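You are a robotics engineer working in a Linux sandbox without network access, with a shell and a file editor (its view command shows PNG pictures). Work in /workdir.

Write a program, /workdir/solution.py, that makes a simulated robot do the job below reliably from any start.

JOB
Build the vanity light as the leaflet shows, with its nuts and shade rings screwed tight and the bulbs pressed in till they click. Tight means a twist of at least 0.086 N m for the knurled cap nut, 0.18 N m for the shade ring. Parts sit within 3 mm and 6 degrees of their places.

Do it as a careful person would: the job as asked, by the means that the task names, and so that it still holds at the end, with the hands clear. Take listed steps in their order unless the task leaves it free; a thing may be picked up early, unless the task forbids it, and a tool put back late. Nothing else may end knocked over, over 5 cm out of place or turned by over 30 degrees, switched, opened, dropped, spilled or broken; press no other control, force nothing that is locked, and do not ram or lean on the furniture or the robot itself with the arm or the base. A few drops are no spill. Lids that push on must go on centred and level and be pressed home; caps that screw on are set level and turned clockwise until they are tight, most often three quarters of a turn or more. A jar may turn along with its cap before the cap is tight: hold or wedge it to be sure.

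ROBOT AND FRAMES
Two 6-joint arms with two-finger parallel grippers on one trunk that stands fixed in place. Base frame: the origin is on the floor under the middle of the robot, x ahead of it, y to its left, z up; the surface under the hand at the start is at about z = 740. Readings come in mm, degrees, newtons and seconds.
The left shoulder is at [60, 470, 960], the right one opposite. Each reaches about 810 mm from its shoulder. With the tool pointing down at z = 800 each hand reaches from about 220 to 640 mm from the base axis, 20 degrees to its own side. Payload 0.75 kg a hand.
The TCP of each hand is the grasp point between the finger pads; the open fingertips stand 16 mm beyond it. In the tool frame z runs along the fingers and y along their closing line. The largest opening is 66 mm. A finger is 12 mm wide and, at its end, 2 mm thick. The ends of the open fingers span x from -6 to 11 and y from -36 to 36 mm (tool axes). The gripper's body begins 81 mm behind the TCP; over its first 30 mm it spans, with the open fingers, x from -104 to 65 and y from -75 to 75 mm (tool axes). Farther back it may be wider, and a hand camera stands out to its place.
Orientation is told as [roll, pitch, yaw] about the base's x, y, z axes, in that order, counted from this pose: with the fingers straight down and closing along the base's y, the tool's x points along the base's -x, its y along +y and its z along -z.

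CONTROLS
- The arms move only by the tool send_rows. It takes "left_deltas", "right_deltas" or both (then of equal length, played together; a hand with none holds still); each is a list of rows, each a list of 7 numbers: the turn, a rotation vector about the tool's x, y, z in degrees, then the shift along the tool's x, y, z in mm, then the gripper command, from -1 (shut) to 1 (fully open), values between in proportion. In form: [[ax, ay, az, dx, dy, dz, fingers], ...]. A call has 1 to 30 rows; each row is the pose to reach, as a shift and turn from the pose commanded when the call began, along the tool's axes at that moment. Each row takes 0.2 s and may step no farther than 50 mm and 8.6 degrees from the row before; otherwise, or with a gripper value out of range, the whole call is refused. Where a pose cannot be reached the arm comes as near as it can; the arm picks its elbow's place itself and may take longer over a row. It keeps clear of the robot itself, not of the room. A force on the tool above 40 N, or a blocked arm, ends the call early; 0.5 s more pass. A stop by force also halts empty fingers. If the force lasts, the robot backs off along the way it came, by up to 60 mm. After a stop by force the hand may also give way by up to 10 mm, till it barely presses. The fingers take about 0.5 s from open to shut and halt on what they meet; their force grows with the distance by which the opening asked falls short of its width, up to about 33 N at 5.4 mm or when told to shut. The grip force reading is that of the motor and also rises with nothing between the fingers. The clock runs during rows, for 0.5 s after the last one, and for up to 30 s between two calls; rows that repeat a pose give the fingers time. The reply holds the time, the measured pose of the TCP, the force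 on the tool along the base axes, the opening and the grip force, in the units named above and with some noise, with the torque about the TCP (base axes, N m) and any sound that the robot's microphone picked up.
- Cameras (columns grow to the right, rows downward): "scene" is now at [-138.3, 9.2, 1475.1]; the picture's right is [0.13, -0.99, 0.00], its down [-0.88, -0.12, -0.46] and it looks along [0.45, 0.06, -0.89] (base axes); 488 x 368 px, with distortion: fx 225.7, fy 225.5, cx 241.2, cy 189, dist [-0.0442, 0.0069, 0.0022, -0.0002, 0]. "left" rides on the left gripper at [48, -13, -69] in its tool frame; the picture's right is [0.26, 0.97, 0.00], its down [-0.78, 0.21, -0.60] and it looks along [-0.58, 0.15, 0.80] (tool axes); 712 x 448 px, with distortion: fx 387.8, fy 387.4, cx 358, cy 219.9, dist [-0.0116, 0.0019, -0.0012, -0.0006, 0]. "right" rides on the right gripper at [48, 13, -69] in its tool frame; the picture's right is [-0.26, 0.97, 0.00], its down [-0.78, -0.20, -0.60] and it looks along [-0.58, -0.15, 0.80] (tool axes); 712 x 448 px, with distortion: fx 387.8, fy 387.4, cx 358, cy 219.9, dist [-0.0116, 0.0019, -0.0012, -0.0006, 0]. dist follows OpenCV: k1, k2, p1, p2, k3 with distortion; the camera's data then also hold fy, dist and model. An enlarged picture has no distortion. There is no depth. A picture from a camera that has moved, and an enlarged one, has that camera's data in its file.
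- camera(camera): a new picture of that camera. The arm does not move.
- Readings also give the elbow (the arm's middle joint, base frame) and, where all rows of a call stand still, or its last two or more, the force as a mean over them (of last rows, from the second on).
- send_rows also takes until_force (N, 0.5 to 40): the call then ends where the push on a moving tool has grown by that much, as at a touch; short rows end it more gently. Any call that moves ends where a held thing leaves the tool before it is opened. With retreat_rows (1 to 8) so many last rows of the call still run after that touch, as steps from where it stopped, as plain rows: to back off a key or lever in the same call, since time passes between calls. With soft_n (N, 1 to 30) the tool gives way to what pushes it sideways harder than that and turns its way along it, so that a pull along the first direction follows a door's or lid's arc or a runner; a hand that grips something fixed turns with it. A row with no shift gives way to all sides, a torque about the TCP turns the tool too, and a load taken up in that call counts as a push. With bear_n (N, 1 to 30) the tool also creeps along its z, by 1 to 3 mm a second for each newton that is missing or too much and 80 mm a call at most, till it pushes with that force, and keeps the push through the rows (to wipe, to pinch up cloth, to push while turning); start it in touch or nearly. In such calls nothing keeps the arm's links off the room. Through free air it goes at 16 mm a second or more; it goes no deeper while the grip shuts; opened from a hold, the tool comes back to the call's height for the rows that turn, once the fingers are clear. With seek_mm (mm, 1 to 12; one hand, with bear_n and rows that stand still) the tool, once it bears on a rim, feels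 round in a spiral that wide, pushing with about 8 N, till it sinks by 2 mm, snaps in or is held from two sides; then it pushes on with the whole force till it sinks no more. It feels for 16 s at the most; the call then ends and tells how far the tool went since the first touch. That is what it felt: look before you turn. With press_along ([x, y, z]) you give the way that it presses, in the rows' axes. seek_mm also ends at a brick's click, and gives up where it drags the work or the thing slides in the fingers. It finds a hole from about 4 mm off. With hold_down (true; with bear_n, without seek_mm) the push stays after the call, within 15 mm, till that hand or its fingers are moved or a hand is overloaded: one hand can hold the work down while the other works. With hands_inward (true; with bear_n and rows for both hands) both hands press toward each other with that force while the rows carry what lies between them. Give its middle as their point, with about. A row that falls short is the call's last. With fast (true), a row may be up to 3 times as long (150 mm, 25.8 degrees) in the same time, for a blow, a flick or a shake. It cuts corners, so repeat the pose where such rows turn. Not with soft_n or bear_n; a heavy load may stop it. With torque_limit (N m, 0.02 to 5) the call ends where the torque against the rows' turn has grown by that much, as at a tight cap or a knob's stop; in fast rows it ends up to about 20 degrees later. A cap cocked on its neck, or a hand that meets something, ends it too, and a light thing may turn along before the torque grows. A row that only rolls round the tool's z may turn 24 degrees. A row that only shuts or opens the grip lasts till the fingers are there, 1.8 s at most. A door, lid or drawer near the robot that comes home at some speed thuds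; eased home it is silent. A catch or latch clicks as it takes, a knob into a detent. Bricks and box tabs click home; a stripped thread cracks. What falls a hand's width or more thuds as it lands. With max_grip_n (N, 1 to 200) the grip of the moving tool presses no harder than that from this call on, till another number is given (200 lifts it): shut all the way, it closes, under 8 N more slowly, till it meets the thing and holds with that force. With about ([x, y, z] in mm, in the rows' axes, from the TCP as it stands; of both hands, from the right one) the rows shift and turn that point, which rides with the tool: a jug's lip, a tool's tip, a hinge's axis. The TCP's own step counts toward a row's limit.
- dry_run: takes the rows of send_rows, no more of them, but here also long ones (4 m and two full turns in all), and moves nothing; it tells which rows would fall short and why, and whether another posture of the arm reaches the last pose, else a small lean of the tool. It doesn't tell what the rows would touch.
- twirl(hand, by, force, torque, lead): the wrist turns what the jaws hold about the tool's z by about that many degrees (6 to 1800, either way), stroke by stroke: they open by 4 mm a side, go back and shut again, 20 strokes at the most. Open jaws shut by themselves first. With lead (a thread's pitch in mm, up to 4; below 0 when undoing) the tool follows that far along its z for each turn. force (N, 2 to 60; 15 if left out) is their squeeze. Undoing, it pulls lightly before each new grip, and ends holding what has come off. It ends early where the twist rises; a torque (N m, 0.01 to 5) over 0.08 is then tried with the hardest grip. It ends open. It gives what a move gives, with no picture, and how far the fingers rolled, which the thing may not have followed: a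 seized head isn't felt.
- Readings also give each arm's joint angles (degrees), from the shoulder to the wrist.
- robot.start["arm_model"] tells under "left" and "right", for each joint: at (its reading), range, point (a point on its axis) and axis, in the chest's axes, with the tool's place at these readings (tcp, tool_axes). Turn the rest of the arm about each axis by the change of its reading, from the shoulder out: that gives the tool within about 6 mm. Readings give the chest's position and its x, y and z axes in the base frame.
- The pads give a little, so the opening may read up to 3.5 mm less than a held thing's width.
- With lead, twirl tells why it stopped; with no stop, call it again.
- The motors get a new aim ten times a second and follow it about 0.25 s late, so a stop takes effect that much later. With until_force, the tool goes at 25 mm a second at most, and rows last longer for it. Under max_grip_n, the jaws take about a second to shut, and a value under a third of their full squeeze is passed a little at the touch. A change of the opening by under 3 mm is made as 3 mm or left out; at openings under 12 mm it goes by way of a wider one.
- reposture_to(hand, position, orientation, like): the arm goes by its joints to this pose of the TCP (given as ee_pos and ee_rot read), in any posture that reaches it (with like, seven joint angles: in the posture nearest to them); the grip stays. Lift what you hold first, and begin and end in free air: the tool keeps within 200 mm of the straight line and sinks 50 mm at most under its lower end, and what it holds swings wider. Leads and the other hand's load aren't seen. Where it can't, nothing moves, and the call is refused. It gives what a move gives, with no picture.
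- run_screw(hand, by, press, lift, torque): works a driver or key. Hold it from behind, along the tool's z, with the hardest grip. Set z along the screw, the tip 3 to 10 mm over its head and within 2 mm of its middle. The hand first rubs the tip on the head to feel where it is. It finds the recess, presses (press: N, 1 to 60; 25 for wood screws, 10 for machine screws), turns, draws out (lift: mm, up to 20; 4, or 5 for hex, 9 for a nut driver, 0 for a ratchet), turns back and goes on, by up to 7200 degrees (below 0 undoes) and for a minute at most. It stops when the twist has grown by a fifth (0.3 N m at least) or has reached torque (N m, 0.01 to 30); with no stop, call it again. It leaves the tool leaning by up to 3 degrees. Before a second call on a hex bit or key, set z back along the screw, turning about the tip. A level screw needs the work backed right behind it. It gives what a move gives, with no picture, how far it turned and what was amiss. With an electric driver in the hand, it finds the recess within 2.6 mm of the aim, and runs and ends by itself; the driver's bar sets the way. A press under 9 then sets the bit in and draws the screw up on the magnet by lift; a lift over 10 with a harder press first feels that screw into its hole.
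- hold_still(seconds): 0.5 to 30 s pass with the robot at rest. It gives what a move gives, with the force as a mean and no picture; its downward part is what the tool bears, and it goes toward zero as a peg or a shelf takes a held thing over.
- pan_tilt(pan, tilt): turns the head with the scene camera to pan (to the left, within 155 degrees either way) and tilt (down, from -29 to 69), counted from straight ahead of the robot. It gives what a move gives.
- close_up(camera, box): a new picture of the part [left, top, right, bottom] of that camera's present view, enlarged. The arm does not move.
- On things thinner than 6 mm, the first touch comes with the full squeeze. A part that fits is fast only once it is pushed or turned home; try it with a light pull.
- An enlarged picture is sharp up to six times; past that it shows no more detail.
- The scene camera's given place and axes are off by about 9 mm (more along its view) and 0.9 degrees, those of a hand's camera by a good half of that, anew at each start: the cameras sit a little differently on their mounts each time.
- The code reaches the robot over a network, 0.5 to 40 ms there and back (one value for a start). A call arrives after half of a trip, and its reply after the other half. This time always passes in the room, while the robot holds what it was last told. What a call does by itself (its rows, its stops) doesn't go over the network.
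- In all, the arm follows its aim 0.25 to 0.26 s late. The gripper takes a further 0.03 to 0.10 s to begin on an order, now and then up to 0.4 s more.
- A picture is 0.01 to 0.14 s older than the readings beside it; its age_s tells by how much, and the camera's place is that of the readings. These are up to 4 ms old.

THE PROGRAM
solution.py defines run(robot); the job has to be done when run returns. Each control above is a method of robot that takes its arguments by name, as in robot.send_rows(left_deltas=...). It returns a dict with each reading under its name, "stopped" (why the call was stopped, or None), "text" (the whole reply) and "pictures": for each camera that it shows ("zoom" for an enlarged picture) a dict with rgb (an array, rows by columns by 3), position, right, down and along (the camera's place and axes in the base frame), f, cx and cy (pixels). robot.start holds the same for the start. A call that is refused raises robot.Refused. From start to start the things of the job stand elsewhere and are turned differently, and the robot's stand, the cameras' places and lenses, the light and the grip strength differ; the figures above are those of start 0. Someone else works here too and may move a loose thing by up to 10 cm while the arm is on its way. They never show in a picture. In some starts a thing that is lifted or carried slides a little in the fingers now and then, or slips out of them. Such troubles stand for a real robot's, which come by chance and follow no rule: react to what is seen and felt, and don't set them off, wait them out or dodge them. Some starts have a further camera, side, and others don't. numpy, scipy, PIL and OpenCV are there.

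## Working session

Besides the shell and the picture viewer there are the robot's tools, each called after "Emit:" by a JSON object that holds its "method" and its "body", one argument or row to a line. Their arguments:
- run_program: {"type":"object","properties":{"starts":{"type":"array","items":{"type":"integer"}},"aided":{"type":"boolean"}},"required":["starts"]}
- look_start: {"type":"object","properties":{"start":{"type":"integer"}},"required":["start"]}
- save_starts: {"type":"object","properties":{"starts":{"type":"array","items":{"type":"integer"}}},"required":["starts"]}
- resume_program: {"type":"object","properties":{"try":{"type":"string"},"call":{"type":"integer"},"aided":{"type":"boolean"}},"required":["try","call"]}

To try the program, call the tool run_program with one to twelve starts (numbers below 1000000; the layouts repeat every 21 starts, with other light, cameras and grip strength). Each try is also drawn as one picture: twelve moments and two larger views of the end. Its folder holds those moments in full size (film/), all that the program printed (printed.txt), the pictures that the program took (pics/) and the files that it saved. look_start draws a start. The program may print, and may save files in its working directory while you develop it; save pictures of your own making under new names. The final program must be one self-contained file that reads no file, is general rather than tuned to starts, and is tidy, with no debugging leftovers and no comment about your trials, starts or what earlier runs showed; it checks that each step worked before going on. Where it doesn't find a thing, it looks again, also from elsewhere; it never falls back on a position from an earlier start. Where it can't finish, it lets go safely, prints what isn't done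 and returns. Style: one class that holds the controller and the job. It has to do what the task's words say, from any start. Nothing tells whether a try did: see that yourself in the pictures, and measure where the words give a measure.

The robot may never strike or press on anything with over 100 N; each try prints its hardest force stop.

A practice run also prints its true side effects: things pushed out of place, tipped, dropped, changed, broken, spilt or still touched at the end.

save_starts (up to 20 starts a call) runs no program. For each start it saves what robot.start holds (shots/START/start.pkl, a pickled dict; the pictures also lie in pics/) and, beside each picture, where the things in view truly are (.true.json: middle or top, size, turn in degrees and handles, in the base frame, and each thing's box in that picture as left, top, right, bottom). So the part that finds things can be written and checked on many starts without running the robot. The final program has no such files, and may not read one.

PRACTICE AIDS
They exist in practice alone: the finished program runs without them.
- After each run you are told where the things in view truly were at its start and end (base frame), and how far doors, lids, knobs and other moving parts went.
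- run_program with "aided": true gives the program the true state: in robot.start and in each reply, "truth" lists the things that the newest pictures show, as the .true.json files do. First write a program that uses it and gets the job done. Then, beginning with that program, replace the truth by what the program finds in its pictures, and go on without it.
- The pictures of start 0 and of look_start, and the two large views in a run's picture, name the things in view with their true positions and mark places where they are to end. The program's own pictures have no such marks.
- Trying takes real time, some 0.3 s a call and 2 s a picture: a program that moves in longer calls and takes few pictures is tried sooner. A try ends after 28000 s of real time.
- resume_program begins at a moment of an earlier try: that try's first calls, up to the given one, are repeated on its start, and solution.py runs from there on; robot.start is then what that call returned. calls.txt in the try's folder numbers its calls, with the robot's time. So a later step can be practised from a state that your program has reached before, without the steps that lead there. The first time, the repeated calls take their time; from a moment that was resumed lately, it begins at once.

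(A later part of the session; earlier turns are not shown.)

```bash
cd /workdir && for d in runs/025_*; do grep "FOUND cup\|FOUND nut" $d/notes.txt | sed "s/  */ /g; s/^/${d:14} /" | cut -c1-200; done
```

```text
84 [74 83.9] FOUND nut 0 [409.9 39.02 777.88] askew True slot False TRUTH [([403.0, 30.0, 775.0], 0)]
84 [155 217.2] FOUND cup 0 [410.23 -48.23 786.25] askew True slot False TRUTH [([409.0, -50.0, 786.0], 41), ([335.0, -161.0, 758.0], 0), ([420.0, -140.0, 758.0], 0)]
84 [186 260.8] FOUND cup 0 [437.99 341.19 795.93] askew True slot False TRUTH [([439.0, 339.0, 796.0], 0)]
84 [213 298.6] FOUND cup 0 [624.82 51.55 753.2 ] askew False slot False TRUTH [([443.0, 149.0, 796.0], 0), ([336.0, 230.0, 758.0], 180)]
84 [232 320.7] FOUND cup 0 [ 585.21 -328.67 750.2 ] askew False slot False TRUTH [([443.0, 149.0, 796.0], 0), ([443.0, 10.0, 796.0], 0)]
84 [266 363.1] FOUND cup 0 [334.24 232.56 754.26] askew False slot False TRUTH []
85 [68 80.4] FOUND nut 0 [387.59 167.67 759.64] askew False slot False TRUTH [([379.0, 170.0, 759.0], 0)]
85 [122 162.7] FOUND cup 0 [339.99 -53.64 755.65] askew False slot False TRUTH [([277.0, -142.0, 756.0], 19), ([340.0, -44.0, 758.0], 180)]
85 [154 202.4] FOUND cup 0 [478.76 339.97 785.99] askew True slot False TRUTH [([471.0, 350.0, 787.0], 48)]
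85 [193 256.4] FOUND cup 0 [450.44 331.13 795.71] askew True slot False TRUTH [([443.0, 150.0, 796.0], 0), ([444.0, 340.0, 796.0], 0)]
88 [74 88.9] FOUND nut 0 [346.19 56.52 757.24] askew False slot False TRUTH [([342.0, 56.0, 758.0], 90)]
88 [153 197.5] FOUND cup 0 [379.52 37.7 765.76] askew True slot False TRUTH [([375.0, 37.0, 767.0], 26), ([420.0, -140.0, 758.0], 0)]
88 [181 237.2] FOUND cup 0 [369.19 -60.62 766.11] askew True slot False TRUTH [([367.0, -61.0, 762.0], 12)]
88 [207 275.3] FOUND cup 0 [ 366.66 -293.54 759.27] askew False slot False TRUTH [([365.0, -293.0, 758.0], 0)]
88 [232 307.4] FOUND cup 0 [352.7 201.52 752.65] askew True slot False TRUTH [([351.0, 201.0, 758.0], 180), ([443.0, 290.0, 796.0], 0), ([443.0, 10.0, 796.0], 0)]
89 [70 78.3] FOUND nut 0 [547.21 -13.81 759.23] askew True slot False TRUTH [([546.0, -23.0, 758.0], 87)]
89 [126 175.8] FOUND cup 0 [ 441.95 -133.76 796.13] askew True slot False TRUTH [([443.0, -136.0, 796.0], 0), ([346.0, -270.0, 758.0], 0)]
89 [156 218.4] FOUND cup 0 [ 345. -269.68 756.42] askew False slot False TRUTH [([443.0, -90.0, 796.0], 0), ([381.0, 73.0, 768.0], 31)]
89 [181 248.4] FOUND cup 0 [ 586.79 -124.03 774.8 ] askew True slot False TRUTH [([443.0, -90.0, 796.0], 0)]
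89 [204 275.3] FOUND cup 0 [660.72 -38.98 775.88] askew True slot False TRUTH [([443.0, -90.0, 796.0], 0), ([443.0, 50.0, 796.0], 0)]
89 [210 285.7] FOUND cup 0 [665.34 -41.45 768.69] askew True slot False TRUTH [([443.0, -90.0, 796.0], 0)]
89 [216 296.3] FOUND cup 0 [657.11 -39.42 778.55] askew True slot False TRUTH []
89 [222 307.1] FOUND cup 0 [663.85 -41.87 770.25] askew True slot False TRUTH [([443.0, -90.0, 796.0], 0)]
89 [228 317.3] FOUND cup 0 [665.64 -21.28 769.46] askew True slot False TRUTH [([443.0, -90.0, 796.0], 0)]
89 [234 327.3] FOUND cup 0 [666.14 -31.41 767.85] askew True slot False TRUTH []
89 [240 337.6] FOUND cup 0 [656.27 -44.75 778.97] askew True slot False TRUTH []
89 [246 347.6] FOUND cup 0 [660.61 -44.6 773.76] askew True slot False TRUTH [([443.0, -90.0, 796.0], 0)]
91 [76 85.8] FOUND nut 0 [302.18 496.44 757.9 ] askew False slot False TRUTH [([434.0, -59.0, 797.0], 0)]
94 [66 70.8] FOUND nut 0 [546.17 310.91 758.87] askew False slot False TRUTH [([542.0, 313.0, 759.0], 0)]
94 [116 131.2] FOUND cup 0 [479.4 33.5 783.39] askew True slot False TRUTH [([506.0, -91.0, 758.0], 0), ([476.0, 36.0, 785.0], 36)]
94 [143 171.6] FOUND cup 0 [388.62 235.38 768.67] askew True slot False TRUTH [([443.0, 389.0, 796.0], 0), ([384.0, 237.0, 769.0], 38)]
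94 [172 212.7] FOUND cup 0 [555.3 48.66 743.73] askew True slot False TRUTH [([548.0, 53.0, 758.0], 180), ([443.0, 249.0, 796.0], 0)]
94 [180 226.0] FOUND cup 0 [681.68 171.78 771.92] askew True slot False TRUTH [([548.0, 53.0, 758.0], 180)]
94 [228 291.7] FOUND cup 0 [ 0. 0. -191.25] askew False slot True TRUTH [([548.0, 53.0, 758.0], 180)]
```

```bash
cd /workdir && ls && wc -l src/*.py
```

```text
G.pkl
__pycache__
alltruth.pkl
an1.py
an10.py
an11.py
an12.py
an13.py
an14.py
an15.py
an15b.py
an16.py
an17.py
an18.py
an19.py
an2.py
an20.py
an21.py
an22.py
an23.py
an24.py
an25.py
an26.py
an3.py
an30.py
an31.py
an32.py
an33.py
an4.py
an40.py
an41.py
an42.py
an5.py
an50.py
an51.py
an6.py
an60.py
an61.py
an7.py
an70.py
an71.py
an8.py
an9.py
build.py
ck.py
cl.py
d1.py
d2.py
dev.py
e1.py
e9.py
ed1.py
ed2.py
ed3.py
ed4.py
ed5.py
ed6.py
ed7.py
ed8.py
exp1.py
exp2.py
exp3.py
exp4.py
exp5.py
exp6.py
exp7.py
exp8.py
far.py
ff.py
fingers.pkl
fric.pkl
fx.py
g1.py
g2.py
g3.py
g5.py
g6.py
g7.py
g8.py
gp.py
gs.py
harness.py
kin.py
lf.py
lf2.py
lg.py
lib.py
m1.png
m2.png
m3.png
mk.sh
mock.py
models.py
mont.py
n1.py
n2.py
n3.py
n4.py
nt.sh
nuts.pkl
old
p1.py
pics
pl1.py
pl2.py
poses.pkl
poses2.pkl
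pr1.py
pr2.py
pr3.py
rp.py
runs
shots
solution.py
sr.py
src
st.py
start0
sub.py
sv.py
sv2.py
sv3.py
sv4.py
sv5.py
sv6.py
sv7.py
t1.py
t2.py
t3.py
t9.py
tq.py
tr.py
truths.py
tw.py
v1.py
v2.py
v3.py
v4.py
v5.py
v6.py
v7.py
   111 src/arms.py
   287 src/job.py
   156 src/look.py
   195 src/plan.py
   248 src/survey.py
   202 src/things.py
   394 src/vision.py
   444 src/work.py
  2037 total
```

```bash
cd /workdir && cat src/things.py src/job.py
```

```text
# ---------------------------------------------------------------- the things (each from the middle of its foot)

def arc(radius, height, middle, first, count):
    return [(radius * math.cos(a), middle + height * math.sin(a)) for a in np.radians(np.linspace(first, 90, count))]


def tube(outer, inner, height):
    return lathe([(inner, 0), (outer, 0), (outer, height), (inner, height)], [0, 1, 2, 3], [1])


TABLE, MAT = 740.0, 749.0
SOCKETS, STUDS = (-140.0, 0.0, 140.0), (-70.0, 70.0)
SOCKET_TOP, STUD_TOP, BAR_TOP = 80.0, 49.5, 38.0
SOCKET = lathe([(0, 33.8), (16, 33.8), (16, 78), (14.2, 80), (11.8, 80), (10.4, 78.4), (10.4, 68.2), (0, 68.2)], [1, 2, 5, 6], [1])
STUD = lathe([(0, 33.8), (2.4, 33.8), (2.4, 48.5), (0, 48.5)], [2], [1])
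WOOD, PLATE = block(447.3, 98.5, 0, 15.5), block(398, 46.4, 15.5, 33.8)
FIXTURE = ([(WOOD, pose()), (PLATE, pose())] + [(SOCKET, pose([0, y, 0])) for y in SOCKETS]
           + [(STUD, pose([0, y, 0])) for y in STUDS])
GLOBE = 51.6
SHAPES = {
    "bar": block(410, 56, 0, 22, holes=[(y, 17.0) for y in SOCKETS] + [(y, 3.6) for y in STUDS]),
    "nut": lathe([(0, 8), (2.6, 8), (2.6, 1.2), (3.8, 0), (8.85, 0)] + arc(8.85, 6.5, 13.5, 0, 16), [2, 3, 4, 5], range(4, 20)),
    "cup": lathe([(16.5, 0), (23, 0), (26.9, 6), (26.9, 17.5), (16.5, 17.5)], [0, 2, 3, 4], [2]),
    "gasket": lathe([(16.7, 0), (25.1, 0), (25.1, 4), (16.7, 4)], [1, 2, 3], [1]),
    "shade": lathe([(17, 0), (30, 0), (42, 6), (51.7, 14), (58.8, 24), (61.4, 33.8), (58.5, 33.8), (55.8, 24), (48.2, 15),
                    (39, 8), (29, 4.4), (17, 4.4)], [0, 5, 11], [2, 3, 4]),
    "ring": tube(22.7, 17.6, 19.6),
    "bulb": lathe([(0, 0), (8.5, 0), (10, 1.5), (10, 12), (13.5, 12), (13.7, 23.7)] + arc(22.5, 22.5, GLOBE, -46.5, 15),
                  [1, 4, 6], [2, 4, 5], [(GLOBE, 22.5)]),
}
BALL = lathe(arc(22.5, 22.5, GLOBE, -90, 13), [], [], [(GLOBE, 22.5)])
STAND = tube(17.5, 11.5, 14)
PEG = lathe([(0, 0), (20.5, 0), (20.5, 8), (15.3, 8), (15.3, 14), (0, 14)], [], [])


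def skin(shape, step):
    """Points on a shape's surface, or for a box on its top and bottom."""
    if shape.kind == "block":
        low, high = shape.lines.min((0, 1)), shape.lines.max((0, 1))
        return np.concatenate([box_points((low[0], high[0]), (low[1], high[1]), (z, z), step) for z in (low[2], high[2])])
    profile = np.concatenate([np.linspace(p, p + d, math.ceil(np.linalg.norm(d) / step), endpoint=False)
                              for p, d in zip(shape.P, shape.D)])
    return np.concatenate([circle(r, step)[0] * r + UP * z for r, z in profile])


def across(height, pitches, pad=(3.0, FINGERTIP), cost=0.0):
    """Grips across a round part. The point pad (x, z) of the fingers comes to lie at that height of its axis;
    a pitch above zero leans the tool so that its camera is on top."""
    return [Record(T=pose(UP * height, spins(1, math.radians(pitch)) @ DOWN) @ pose([-pad[0], 0, -pad[1]]), cost=cost)
            for pitch in pitches]


def by_rim(depth, pitches):
    """Grips across a flat ring, with the lowest corner of the fingertips that far below its foot."""
    shifts = np.clip(0.1 * np.array(pitches), -2, 2)
    return [across((5 - abs(shift)) * math.sin(math.radians(abs(pitch))) - depth, [pitch], (4.2 - shift, FINGERTIP))[0]
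            for pitch, shift in zip(pitches, shifts)]


def by_wall(radius, height, lean, cost, pitch=0):
    """Grips on a wall that leans outward, with the camera to either side."""
    R, height = spins(1, math.radians(pitch)) @ DOWN, height + 5 * math.sin(math.radians(abs(pitch)))
    return [Record(T=pose([radius, 0, height], spins(1, math.radians(lean)) @ spins(2, side * math.pi / 2) @ R)
                   @ pose([-4, 0, -FINGERTIP]), cost=cost) for side in (1, -1)]


def holds(opening, gaps, grips, squashes=False):
    """Gives grips the fingers' gap on the way to the part, and its range on it."""
    return [Record(opening=opening, gaps=gaps, squashes=squashes, **vars(grip)) for grip in grips]


def regrip(grip, T):
    return Record(**{**vars(grip), "T": T})


PITCHES = (0, 10, -10, 20, -20, 28, -28, 35, -35, 42, -42, 48, -48)
FLAT = (80, -80, 90, -90, 100, -100, 110, -110, 120, -120, 130, -130)
STEEP = (53, -53, 58, -58, 62, -62, 66, -66, 70, -70, 75, -75)
# In the leaflet's order. posts: where along the fixture the parts go. entry, caught, rest, seat: the heights of a
# part's foot where it meets its post, below which it is safely on it, where it is let go, and where it ends.
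# top: the height at which it is pushed home. tilt: how far it is tipped as it is put on.
KINDS = {
    "bar": Record(posts=(0.0,), entry=59.5, caught=45.0, rest=16.0, seat=16.0, top=BAR_TOP, tilt=0,
                  grips=holds(66, (50, 60), [Record(T=pose(UP * 22, spins(2, math.pi / 2) @ DOWN), cost=0.0)])),
    "nut": Record(posts=STUDS, entry=STUD_TOP, caught=45.2, rest=43.0, seat=BAR_TOP, top=None, tilt=0,
                  grips=holds(32, (12, 21.5), across(5, PITCHES) + across(10, PITCHES, cost=1.5) + across(7, STEEP + FLAT, (3, 13), 1.0))),
    "cup": Record(posts=SOCKETS, entry=SOCKET_TOP, caught=67.0, rest=BAR_TOP, seat=BAR_TOP, top=55.5, tilt=0,
                  grips=holds(66, (44, 57), across(9, PITCHES) + across(9, STEEP, cost=1.0))),
    "gasket": Record(posts=SOCKETS, entry=SOCKET_TOP + 3, caught=86.0, rest=80.0, seat=55.5, top=59.5, tilt=-10,
                     grips=holds(20, (4, 11), [grip for pitch in (0, 10, -10, 20, -20, 28, -28) for grip in by_wall(20.9, -3, 0, 0.0, pitch)])),
    "shade": Record(posts=SOCKETS, entry=SOCKET_TOP, caught=68.0, rest=59.5, seat=59.5, top=64.0, tilt=0,
                    grips=holds(20, (1, 8), by_wall(57.3, 23.7, 18, 0.0) + by_wall(55.2, 21.0, 30, 2.0) + by_wall(55.2, 22.0, 42, 6.0))),
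    "ring": Record(posts=SOCKETS, entry=SOCKET_TOP, caught=75.5, rest=71.0, seat=64.0, top=None, tilt=0,
                   grips=holds(59, (38, 49), across(8, PITCHES) + across(12, PITCHES[5:] + STEEP, cost=1.5))),
    "bulb": Record(posts=SOCKETS, entry=SOCKET_TOP, caught=76.0, rest=71.0, seat=68.2, top=None, tilt=0,
                   grips=holds(58, (38, 48.5), across(GLOBE, (0, -10, -20, -30, -37, -44, -51, -58, -65, -77, -90, -102, -114), (3, 8))
                               + across(GLOBE, (30, 40, 50, 60), (3, 8), 6.0))),
}
# A gasket stays round only when it is held by its wall, for which a peg or socket in it leaves no room.
RIM_GRIPS = holds(63, (15, 52), by_rim(5.0, PITCHES), squashes=True)
# grip: the usual and the greatest height of the fingertips above the foot. turns: about how many degrees it takes
# to the seat, with a grip of squeeze N. stop: the growth of the torque that ends a stroke there. tight: the reading
# that proves the part tight, with the wrist's friction and a margin (N m), which is neared by step degrees.
THREADS = {"nut": Record(grip=(5.0, 11.0), opening=28, width=16.9, turns=2240, squeeze=15, stop=0.08, tight=0.18, step=5.0),
           "ring": Record(grip=(6.0, 15.0), opening=55, width=44.1, turns=1100, squeeze=10, stop=0.14, tight=0.3, step=2.5)}
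# The ranges of lightness and yellowness that colour_of() gives for each kind.
COLOURS = {"bar": ((-0.6, 0.6), (0.1, 0.7)), "nut": ((-0.75, -0.05), (0, 0.85)), "cup": ((-0.7, 0.45), (0, 0.78)),
           "gasket": ((-1.4, -0.25), (-0.1, 0.65)), "shade": ((0, 0.8), (-0.1, 0.35)), "ring": ((-0.8, 0.3), (0.7, 1.9)),
           "bulb": ((-0.25, 0.7), (0, 0.5))}
# The mat and what is fixed on it, from the fixture's place at the start. The leaflet stands behind the mat,
# and a wall runs along the table's left side.
MAT_SIDES, LEAFLET_SIDES, TABLE_SIDES = ((-160, 180), (-475, 475)), ((252, 420), (-222, 222)), ((-205, 330), (-700, 700))
TRUNK_SIDES, TRUNK_TOP = ((100, 172), (-620, 620)), 885.0
BESIDE_MAT, WALL_SIDES, WALL_TOP = ((-110, 130), (525, 590)), ((-500, 600), (735, 1200)), 1300.0
ON_MAT = [(STAND, pose([x, 440, 0])) for x in (-75, 10, 95)] + [(PEG, pose([130, y, 0])) for y in (45, 125, 205)]
MAP_CORNER, MAP_SIZE, CELL = np.array([100, -800]), (420, 950), 2.0
SHADES_ON = [Record(kind="shade", T=pose([0, y, KINDS["shade"].seat]), slot=True) for y in SOCKETS]
STAND_OFF, RELAY_COST, EASE = 60.0, 8.0, math.radians(0.27)
TOPPLES = {"nut": (90,), "ring": (35, 60, 85), "bulb": (50, 77, 105, 130)}
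ASKEW = spread_of([10, 10, 8], [12, 12, 15])
TILES = ((0, 0, 364, 229), (348, 0, 712, 229), (174, 200, 538, 429))


def cells(X):
    """The cells of the height map that points lie over."""
    return tuple(np.clip(((X[..., k] - MAP_CORNER[k]) / CELL).astype(int), 0, MAP_SIZE[k] - 1) for k in (0, 1))


def overlap(heights, poses, points):
    """For each pose, how deep the lowest of the points that it carries lies in a height map."""
    X = points @ np.swapaxes(poses[..., :3, :3], -1, -2) + poses[..., None, :3, 3]
    return (heights[cells(X)] - X[..., 2]).max(-1)


def inside(X, sides, margin=0.0):
    (x0, x1), (y0, y1) = sides
    return (X[..., 0] > x0 - margin) & (X[..., 0] < x1 + margin) & (X[..., 1] > y0 - margin) & (X[..., 1] < y1 + margin)


def lying(kind, place, heading):
    """The pose of a nut, or of a bulb, that lies on its side over a place with its top toward heading."""
    shape, over = SHAPES[kind], BALL if kind == "bulb" else SHAPES[kind]
    R = spins(2, heading) @ spins(1, math.radians(77 if kind == "bulb" else 90))
    low = (shape.P[:, 1] * R[2, 2] - shape.P[:, 0] * abs(R[2, 0])).min()
    return pose(place - R @ over.middle * [1, 1, 0] - UP * low, R)


def tilted(tilts, count):
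    """Turns by each of these tilts (degrees), toward that many sides."""
    return [pose(R=turn(R[:, 0] * math.radians(tilt))) for tilt in tilts for R in spins(2, np.arange(count) * 2 * math.pi / count)]


def fallen(kind, places, heights):
    """The ways in which a part may lie over places of a height map: as low as a tilt lets it, or toppled."""
    shape, toppled = SHAPES[kind], tilted(TOPPLES.get(kind, ()), 12)
    turns = np.array(toppled + tilted(range(0, 49, 6), 16)) @ pose(-shape.middle)
    points, poses = skin(shape, shape.size / 6), []
    for place in places:
        lifts = overlap(heights, pose(place) @ turns, points)
        ways = [*range(len(toppled)), len(toppled) + np.argmin(lifts[len(toppled):])]
        poses += [shifted(turns[k], place + UP * lifts[k]) for k in ways]
    return poses


def lean_of(T):
    """How far a tool's pose leans from pointing straight down, in degrees."""
    return degrees_between(T[:3, 2], -UP)


def backed(T, distance):
    """Poses of the tool drawn back along its fingers. One that leans far is also righted about the fingertips,
    which keeps the wrist bent."""
    righting = np.clip(np.arccos(np.clip(-T[..., 2, 2:3], -1, 1)) - 0.7, 0, 0.23) * distance / STAND_OFF
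    T = T @ pose([0, 0, FINGERTIP - distance])
    T[..., :3, :3] = Rotation.from_rotvec(unit(np.cross(T[..., :3, 2], -UP)) * righting).as_matrix() @ T[..., :3, :3]
    return T @ pose([0, 0, -FINGERTIP])


def tipped(kind, grip):
    """A part's pose over its resting one when it is let go. It may tip a little, so that the hand leans less."""
    tilt = math.radians(np.clip(lean_of(grip.T) - 35, 0, 25))
    return pose(UP * SHAPES[kind].size * math.sin(tilt), turn(unit(np.cross(grip.T[:3, 2], -UP)) * tilt))


def colour_of(view, shape, T, screens):
    """A solid's lightness against what is round it, its yellowness, and the lightness of what is round it
    against the bright parts of the picture, all as logarithms."""
    eye = view.T[:3, 3]
    X = carry(T, skin(shape, shape.size / 5))
    X = X + 0.8 * unit(eye - X)
    around = carry(T, shape.middle) + circle(shape.size, 3)[0] @ view.T[:3, :3].T * (1.15 * shape.size + 4)
    colours = []
    for points, solids in ((X, [(shape, T)] + screens), (around, view.screens)):
        uv = project(view, points)
        keep = (uv > 0).all(1) & (uv < view.size - 1).all(1)
        for solid, P in solids:
            keep[keep] = ~hides(solid, carry(inverse(P), points[keep]), carry(inverse(P), eye))
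        colours.append(np.median(sample(view.image, uv[keep]) if keep.any() else view.image[::8, ::8].reshape(-1, 3), 0))
    own, ground = colours
    return np.array([own[1] - ground[1], own[0] - own[2], ground[1] - np.percentile(view.image[::8, ::8, 1], 85)])


class Hitch(Exception):
    """A step went wrong and has to be tried again."""


class VanityLight:
    """Builds the vanity light. Poses are in the base frame, as the calibrated arms know it."""

    def __init__(self, robot):
        self.robot = robot
        self.arms = [self.new_arm("left", 1), self.new_arm("right", -1)]
        self.clicks = 0
        self.take_readings(robot.start)
        self.fixture = self.mat = None
        self.doubt = np.diag(np.r_[ARM_SPREAD, ARM_SPREAD, np.zeros(6)] ** 2)
        self.doubt[36:, 36:] = np.kron(np.ones((2, 2)), np.diag([100, 100, 0.3]) ** 2)
        self.parts, self.phantoms, self.last_seen, self.lost = [], [], [], []
        self.survey_lines = itertools.cycle([(235, 1100), (290, 1060), (250, 1020)])
        self.slots = [Record(kind=kind, y=y, part=None, done=False, clicks=0) for kind in KINDS for y in KINDS[kind].posts]

    # ------------------------------------------------------------ where the arms are

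    def new_arm(self, name, side):
        start = self.robot.start
        shoulder = np.array(start["arm_model"][name]["point"][1]) + np.round(start["chest position"])
        arm = Record(name=name, side=side, shoulder=shoulder, error=np.zeros(18), mount=camera_mount(side),
                     lead=np.zeros((2, 6)), way=np.ones(6, int), aim=None, sure=False, opening=OPENING,
                     held=None, parked=False, blocked=[])
        view = view_of(start["pictures"][name])
        arm.lens = Record(f=view.f, c=view.c, dist=view.dist, size=view.size)
        return arm

    @staticmethod
    def told_pose(arm, reply):
        R = Rotation.from_euler("xyz", reply[arm.name + "_ee_rot"], degrees=True).as_matrix()
        return pose(reply[arm.name + "_ee_pos"], R @ DOWN)

    def take_readings(self, reply):
        self.reply = reply
        self.clicks += bool(re.search("heard:.*(snap|click)", reply["text"]))
        for arm in self.arms:
            arm.q = backward(shifted(self.told_pose(arm, reply), -arm.shoulder))[0]
            arm.gap = reply[arm.name + "_finger_gap"]
            if reply["stopped"]:
                arm.aim, arm.sure = arm.q, False
            elif arm.aim is None or re.search(arm.name + " (hand out of reach|tool went since)", reply["text"]):
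                arm.aim, arm.sure = arm.q + self.lead(arm, arm.q), False

    def take_bearings(self):
        """After a refused call it is not known where the arms were told to go."""
        for arm in self.arms:
            arm.aim = None
        self.take_readings(self.robot.hold_still(seconds=0.5))

    @staticmethod
    def tool(arm, q=None):
        """The pose of the fingers at the joint readings q (one set or many), or at the present ones."""
        e = arm.error
        return pose(arm.shoulder + e[6:9], turn(e[9:12])) @ forward((arm.q if q is None else q) + e[:6]) @ moved(pose(), e[12:])

    @staticmethod
    def joints(arm, T):
        """The inverse of tool(), with the wrist's distance from the shoulder."""
        e = arm.error
        q, distance = backward(inverse(pose(arm.shoulder + e[6:9], turn(e[9:12]))) @ T @ inverse(moved(pose(), e[12:])))
        return q - e[:6], distance

    def sighting_model(self, view):
        """How the fixture, as a view shows it, moves with the unknowns (both arms' errors, the fixture's and
        the mat's place), and the scatter that they do not explain."""
        arm, p = view.arm, view.tool[:3, 3]
        first, out = 18 * (arm.side < 0), lever(self.fixture[:3, 3] - p)
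        J = np.zeros((6, 42))
        J[:, first:first + 18] = out @ np.hstack([jacobian(view.q + arm.error[:6]), lever(p - arm.shoulder),
                                                  np.kron(np.eye(2), view.tool[:3, :3])])
        J[[0, 1, 5], [36, 37, 38]] = -1
        return J, out @ spread_of([0.35, 0.35, 0.7], 0.15) @ out.T

    def unsettle_fixture(self, shift, degrees):
        """The fixture stands loose; after a touch its place is less sure."""
        self.doubt[36:39, 36:39] += np.diag([shift, shift, math.radians(degrees)]) ** 2

    def unsettle_arm(self, arm, share):
        """Adds that share of the first doubt about an arm's errors."""
        self.doubt[:36, :36] += np.diag(np.kron([arm.side > 0, arm.side < 0], share * ARM_SPREAD) ** 2)

    def surprise(self, view, fit):
        """How unlikely a fit of the fixture is by what is known, as a chi-square."""
        (J, scatter), miss = self.sighting_model(view), difference(self.fixture, fit.T)
        return miss @ np.linalg.solve(J @ self.doubt @ J.T + scatter + blur_of(fit), miss)

    def calibrate(self, view, fit):
        """An iterated Kalman step: corrects the arm's errors and the fixture's place by a fit of the fixture."""
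        seen, total, miss = inverse(view.tool) @ fit.T, np.zeros(42), difference(self.fixture, fit.T)
        self.unsettle_arm(view.arm, 0.03)
        surprise = self.surprise(view, fit)  #dbg
        if self.surprise(view, fit) > 25:
            self.unsettle_fixture(max(5.0, np.linalg.norm(miss[:2])), max(1.0, abs(math.degrees(miss[5]))))
        told = difference(fit.T @ inverse(self.fixture) @ view.tool, view.tool) * D6  #dbg
        for _ in range(3):
            J, scatter = self.sighting_model(view)
            gain = self.doubt @ J.T @ np.linalg.inv(J @ self.doubt @ J.T + scatter + blur_of(fit))
            step = gain @ (difference(self.fixture, view.tool @ seen) + J @ total) - total
            total += step
            for k, arm in enumerate(self.arms):
                arm.error = arm.error + step[18 * k:18 * k + 18]
            self.fixture = moved(self.fixture, np.r_[step[36:38], 0, 0, 0, step[38]])
            self.placed(view)
        was, self.mat = self.mat, moved(self.mat, np.r_[total[39:41], 0, 0, 0, total[41]])
        for part in self.parts:
            part.T = part.T if part.slot else self.mat @ inverse(was) @ part.T
        self.doubt -= gain @ J @ self.doubt
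        self.doubt = (self.doubt + self.doubt.T) / 2
        self.note('    calib %.2f n%d chi %.0f' % (fit.score, fit.count, surprise), told, 'fixture', total[36:39] * [1, 1, 57.3])  #dbg

    # ------------------------------------------------------------ moving

    def lead(self, arm, q):
        """How far the joints' commands must lead them, going the way that they last went."""
        return (friction(q) + arm.lead)[arm.way, range(6)]

    def jump(self, arm, T):
        """Goes to T by the joints. From then on the commanded pose is known, which rows count from."""
        q = self.joints(arm, T)[0]
        arm.way = (q > arm.q).astype(int)
        arm.aim, arm.sure = q + self.lead(arm, q), True
        aim = shifted(forward(arm.aim), arm.shoulder)
        angles = Rotation.from_matrix(aim[:3, :3] @ DOWN).as_euler("xyz", degrees=True)
        self.take_readings(self.robot.reposture_to(hand=arm.name, position=aim[:3, 3].tolist(), orientation=angles.tolist()))
        if not self.reply["stopped"]:
            self.take_readings(self.robot.hold_still(seconds=0.5))
        self.feel_loads()

    def rows_for(self, arm, path):
        """Rows that carry the soft joints along a path of (joint readings, opening) in spite of their friction."""
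        back, last, rows = inverse(forward(arm.aim)), arm.q, []
        arm.asked = np.zeros(6, bool)
        for q, opening in path:
            if q is not None:
                go = abs(q - last) > np.where((q > last) == arm.way, 0.3, 1) * LEAST_STEP
                arm.way = np.where(go, q > last, arm.way)
                arm.aim = np.where(go, q + self.lead(arm, q), arm.aim)
                arm.asked |= go
                last = np.where(go, q, last)
            T, arm.opening = back @ forward(arm.aim), arm.opening if opening is None else opening
            rows.append(np.r_[np.degrees(rotvec(T)), T[:3, 3], 2 * arm.opening / OPENING - 1])
        return rows

    def follow(self, *moves, free=True, **options):
        """Plays paths, given as pairs of arm and path, together. A move through free air must run to its end,
        and teaches the joints' friction."""
        length = max(len(path) for _, path in moves)
        for first in range(0, length, 30):
            rows = {arm.name + "_deltas": np.array(self.rows_for(arm, (path + [(None, None)] * length)[first:min(first + 30, length)]))
                    for arm, path in moves}
            pace = {"fast": True} if any(map(too_long, rows.values())) else {}
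            self.take_readings(self.robot.send_rows(**{k: v.tolist() for k, v in rows.items()}, **pace, **options))
            self.feel_loads()
            if self.reply["stopped"] or "out of reach" in self.reply["text"]:
                if free:
                    for arm, path in moves:
                        arm.blocked += [q for q, _ in path[-1:] if q is not None]
                    raise Hitch("a move was cut short: " + (self.reply["stopped"] or "out of reach"))
                return
        for arm, _ in moves if free else ():
            surprise = arm.aim - arm.q - self.lead(arm, arm.q)
            arm.sure = arm.sure and (abs(surprise * arm.asked) < LOST).all()
            if not arm.sure: self.note('    UNSURE', np.degrees(surprise))  #dbg
            if arm.sure and self.joints(arm, self.tool(arm))[1] < 550:
                arm.lead[arm.way, range(6)] += 0.15 * np.clip(surprise, -0.006, 0.006) * arm.asked

    def holds_load(self, arm):
        return arm.gap > arm.held.grip.gaps[0] and self.reply[arm.name + "_grasp_force"] > 4

    def feel_loads(self):
        for arm in self.arms:
            if arm.held and not self.holds_load(arm):
                part = arm.held.part
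                self.take_readings(self.robot.hold_still(seconds=1.0))
                if self.holds_load(arm):
                    raise Hitch(f"the {part.kind} slid in the fingers")
                part.T, arm.held = self.pose_of(part), None
                self.forget(part)
                raise Hitch(f"the {part.kind} slipped out of the fingers")

    def paced(self, arm, joints, pace=1.0, ease=True):
        """A path of evenly paced rows along a chain of joint readings, easing out at its end."""
        T = self.tool(arm, joints)
        turns = Rotation.from_matrix(np.swapaxes(T[:-1, :3, :3], 1, 2) @ T[1:, :3, :3]).magnitude()
        times = np.max([np.linalg.norm(np.diff(T[:, :3, 3], axis=0), axis=1) / 60, turns / 0.33,
                        abs(np.diff(joints, axis=0)).max(1) / 0.4], 0) / pace
        times = np.r_[0, np.cumsum(times + 1e-6)]
        end = times[-1] - ease * min(0.2, 0.3 * times[-1])
        at = np.r_[np.linspace(0, end, math.ceil(end) + 1)[1:], [times[-1]] * ease]
        return [(q, None) for q in np.transpose([np.interp(at, times, angles) for angles in joints.T])]

    def straight(self, arm, *poses, pace=1.0, ease=True):
        """A path in straight lines through poses. A first row takes up the joints' slack, so that the tool
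        sets out the right way."""
        poses = [self.tool(arm)] + list(poses)
        chain = [moved(a, difference(b, a) * t) for a, b in zip(poses, poses[1:]) for t in (0.25, 0.5, 0.75, 1)]
        joints = self.joints(arm, np.array(poses[:1] + chain))[0]
        slack = np.clip(joints[1] - arm.q, -1.1 * LEAST_STEP, 1.1 * LEAST_STEP)
        turns_back = (slack[1] > 0) != arm.way[1]
        return [(arm.q + slack, None)] * int(turns_back) + self.paced(arm, joints, pace, ease)

    def go(self, arm, *poses, pace=1.0, **options):
        self.follow((arm, self.straight(arm, *poses, pace=pace)), **options)

    def grip(self, arm, opening, **options):
        self.follow((arm, [(None, opening)]), **options)

    def relax(self, arm, q, opening, **options):
        """Commands each joint to the middle of its friction at q, where it neither creeps nor pushes, and sets the grip."""
        aim = q + (friction(q) + arm.lead).mean(0)
        T = inverse(forward(arm.aim)) @ forward(aim)
        rows = [[*np.degrees(rotvec(T)), *T[:3, 3], 2 * gap / OPENING - 1] for gap in (arm.opening, opening)]
        arm.aim, arm.opening = aim, opening
        self.take_readings(self.robot.send_rows(**{arm.name + "_deltas": np.array(rows).tolist()}, **options))

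    def raised(self, arm, T, height):
        """The joints for T raised by that much, and drawn in if it would be out of reach."""
        wrist = T[:3, 3] - HAND * T[:3, 2] + UP * height - arm.shoulder
        shift = UP * height - unit(wrist) * max(np.linalg.norm(wrist) - 585, 0) * (height > 0)
        return np.clip(self.joints(arm, shifted(T, shift))[0], *LIMITS) if height else self.joints(arm, T)[0]

    def fly(self, arm, T, opening=None):
        """Goes to T in an arc that keeps the hand and its load clear of everything."""
        for other in self.arms:
            if other is not arm and not other.parked:
                other.parked = arm.parked = True
                self.fly(other, self.parking(other))
                other.parked = True
        arm.parked = False
        points = np.r_[BODY, finger_points(max(arm.gap, opening or 0))]
        if arm.held:
            points = np.r_[points, carry(arm.held.T, skin(SHAPES[arm.held.part.kind], 14))]
        ground, heights = np.maximum(self.relief(self.standing()).wide, MAT + 15), (0, 30, 60, 100, 160)
        ups, downs = ([self.raised(arm, P, height) for height in heights] for P in (self.tool(arm), T))
        ways = self.tool(arm, np.linspace(np.array(ups)[:, None], np.array(downs)[None], 18))
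        want = np.maximum(overlap(ground, ways, points) + 25, 0)
        cost = want.max(0) + want.mean(0) + 0.04 * np.add.outer(heights, heights)
        up, down = np.unravel_index(np.argmin(cost), cost.shape)
        stops = [arm.q, ups[up], downs[down], downs[0]]
        legs = self.paced(arm, np.concatenate([np.linspace(a, b, 6) for a, b in zip(stops, stops[1:])]))
        path = [(q, opening) for q, _ in legs]
        if not arm.sure:
            self.follow((arm, path[:-1] or [(None, opening)]))
            self.jump(arm, T)
        else:
            self.follow((arm, path))

    @staticmethod
    def parking(arm):
        return pose(arm.shoulder + [290, 0, 20], DOWN)

    def wrist_step(self, arm, point, shift, along=np.zeros(6)):
        """The step of the joints that shifts a point of the tool's frame that far in the level. The wrist makes it,
        while the other joints step by along."""
        J = (lever(self.tool(arm)[:3, :3] @ point) @ jacobian(arm.q + arm.error[:6]))[:2]
        step = np.array(along)
        step[3:] = np.linalg.solve(J[:, 3:].T @ J[:, 3:] + 400 * np.eye(3), J[:, 3:].T @ (shift[:2] - J @ along))
        return step

    def settle(self, arm, goal, point, within, tries=3):
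        """Brings a point of the tool's frame to where it lies at the pose goal, most exactly in the level.
        The wrist does the fine part."""
        for attempt in range(tries + 1):
            T = self.tool(arm)
            miss = difference(goal @ pose(point), T @ pose(point))
            off = np.linalg.norm(miss[:2])
            self.note('    settle', miss * D6)  #dbg
            miss[2] *= not -2.5 < miss[2] < 4.5
            if np.linalg.norm(miss[:3]) > (25 if attempt < tries else 7):
                arm.sure = False
                raise Hitch("the hand did not get to its place")
            if off < within * (1 + 0.15 * attempt) and not miss[2] or attempt == tries:
                return
            J = lever(T[:3, :3] @ point) @ jacobian(arm.q + arm.error[:6])
            weight = 1 / np.array([0.1, 0.1, 1.3, 0.012, 0.012, 0.012])
            for joints in ([3, 4], [0, 4], [3, 4, 5], [0, 3, 4, 5], [0, 1, 3, 4, 5], [0, 2, 3, 4, 5], [0, 1, 2, 3, 4, 5]):
                step = np.zeros(6)
                step[joints] = np.linalg.lstsq(weight[:, None] * J[:, joints], weight * miss, rcond=None)[0]
                if np.linalg.norm(weight * (miss - J @ step)) < 1.8:
                    break
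            self.follow((arm, [(arm.q + np.clip(step, -0.06, 0.06), None)]))
```

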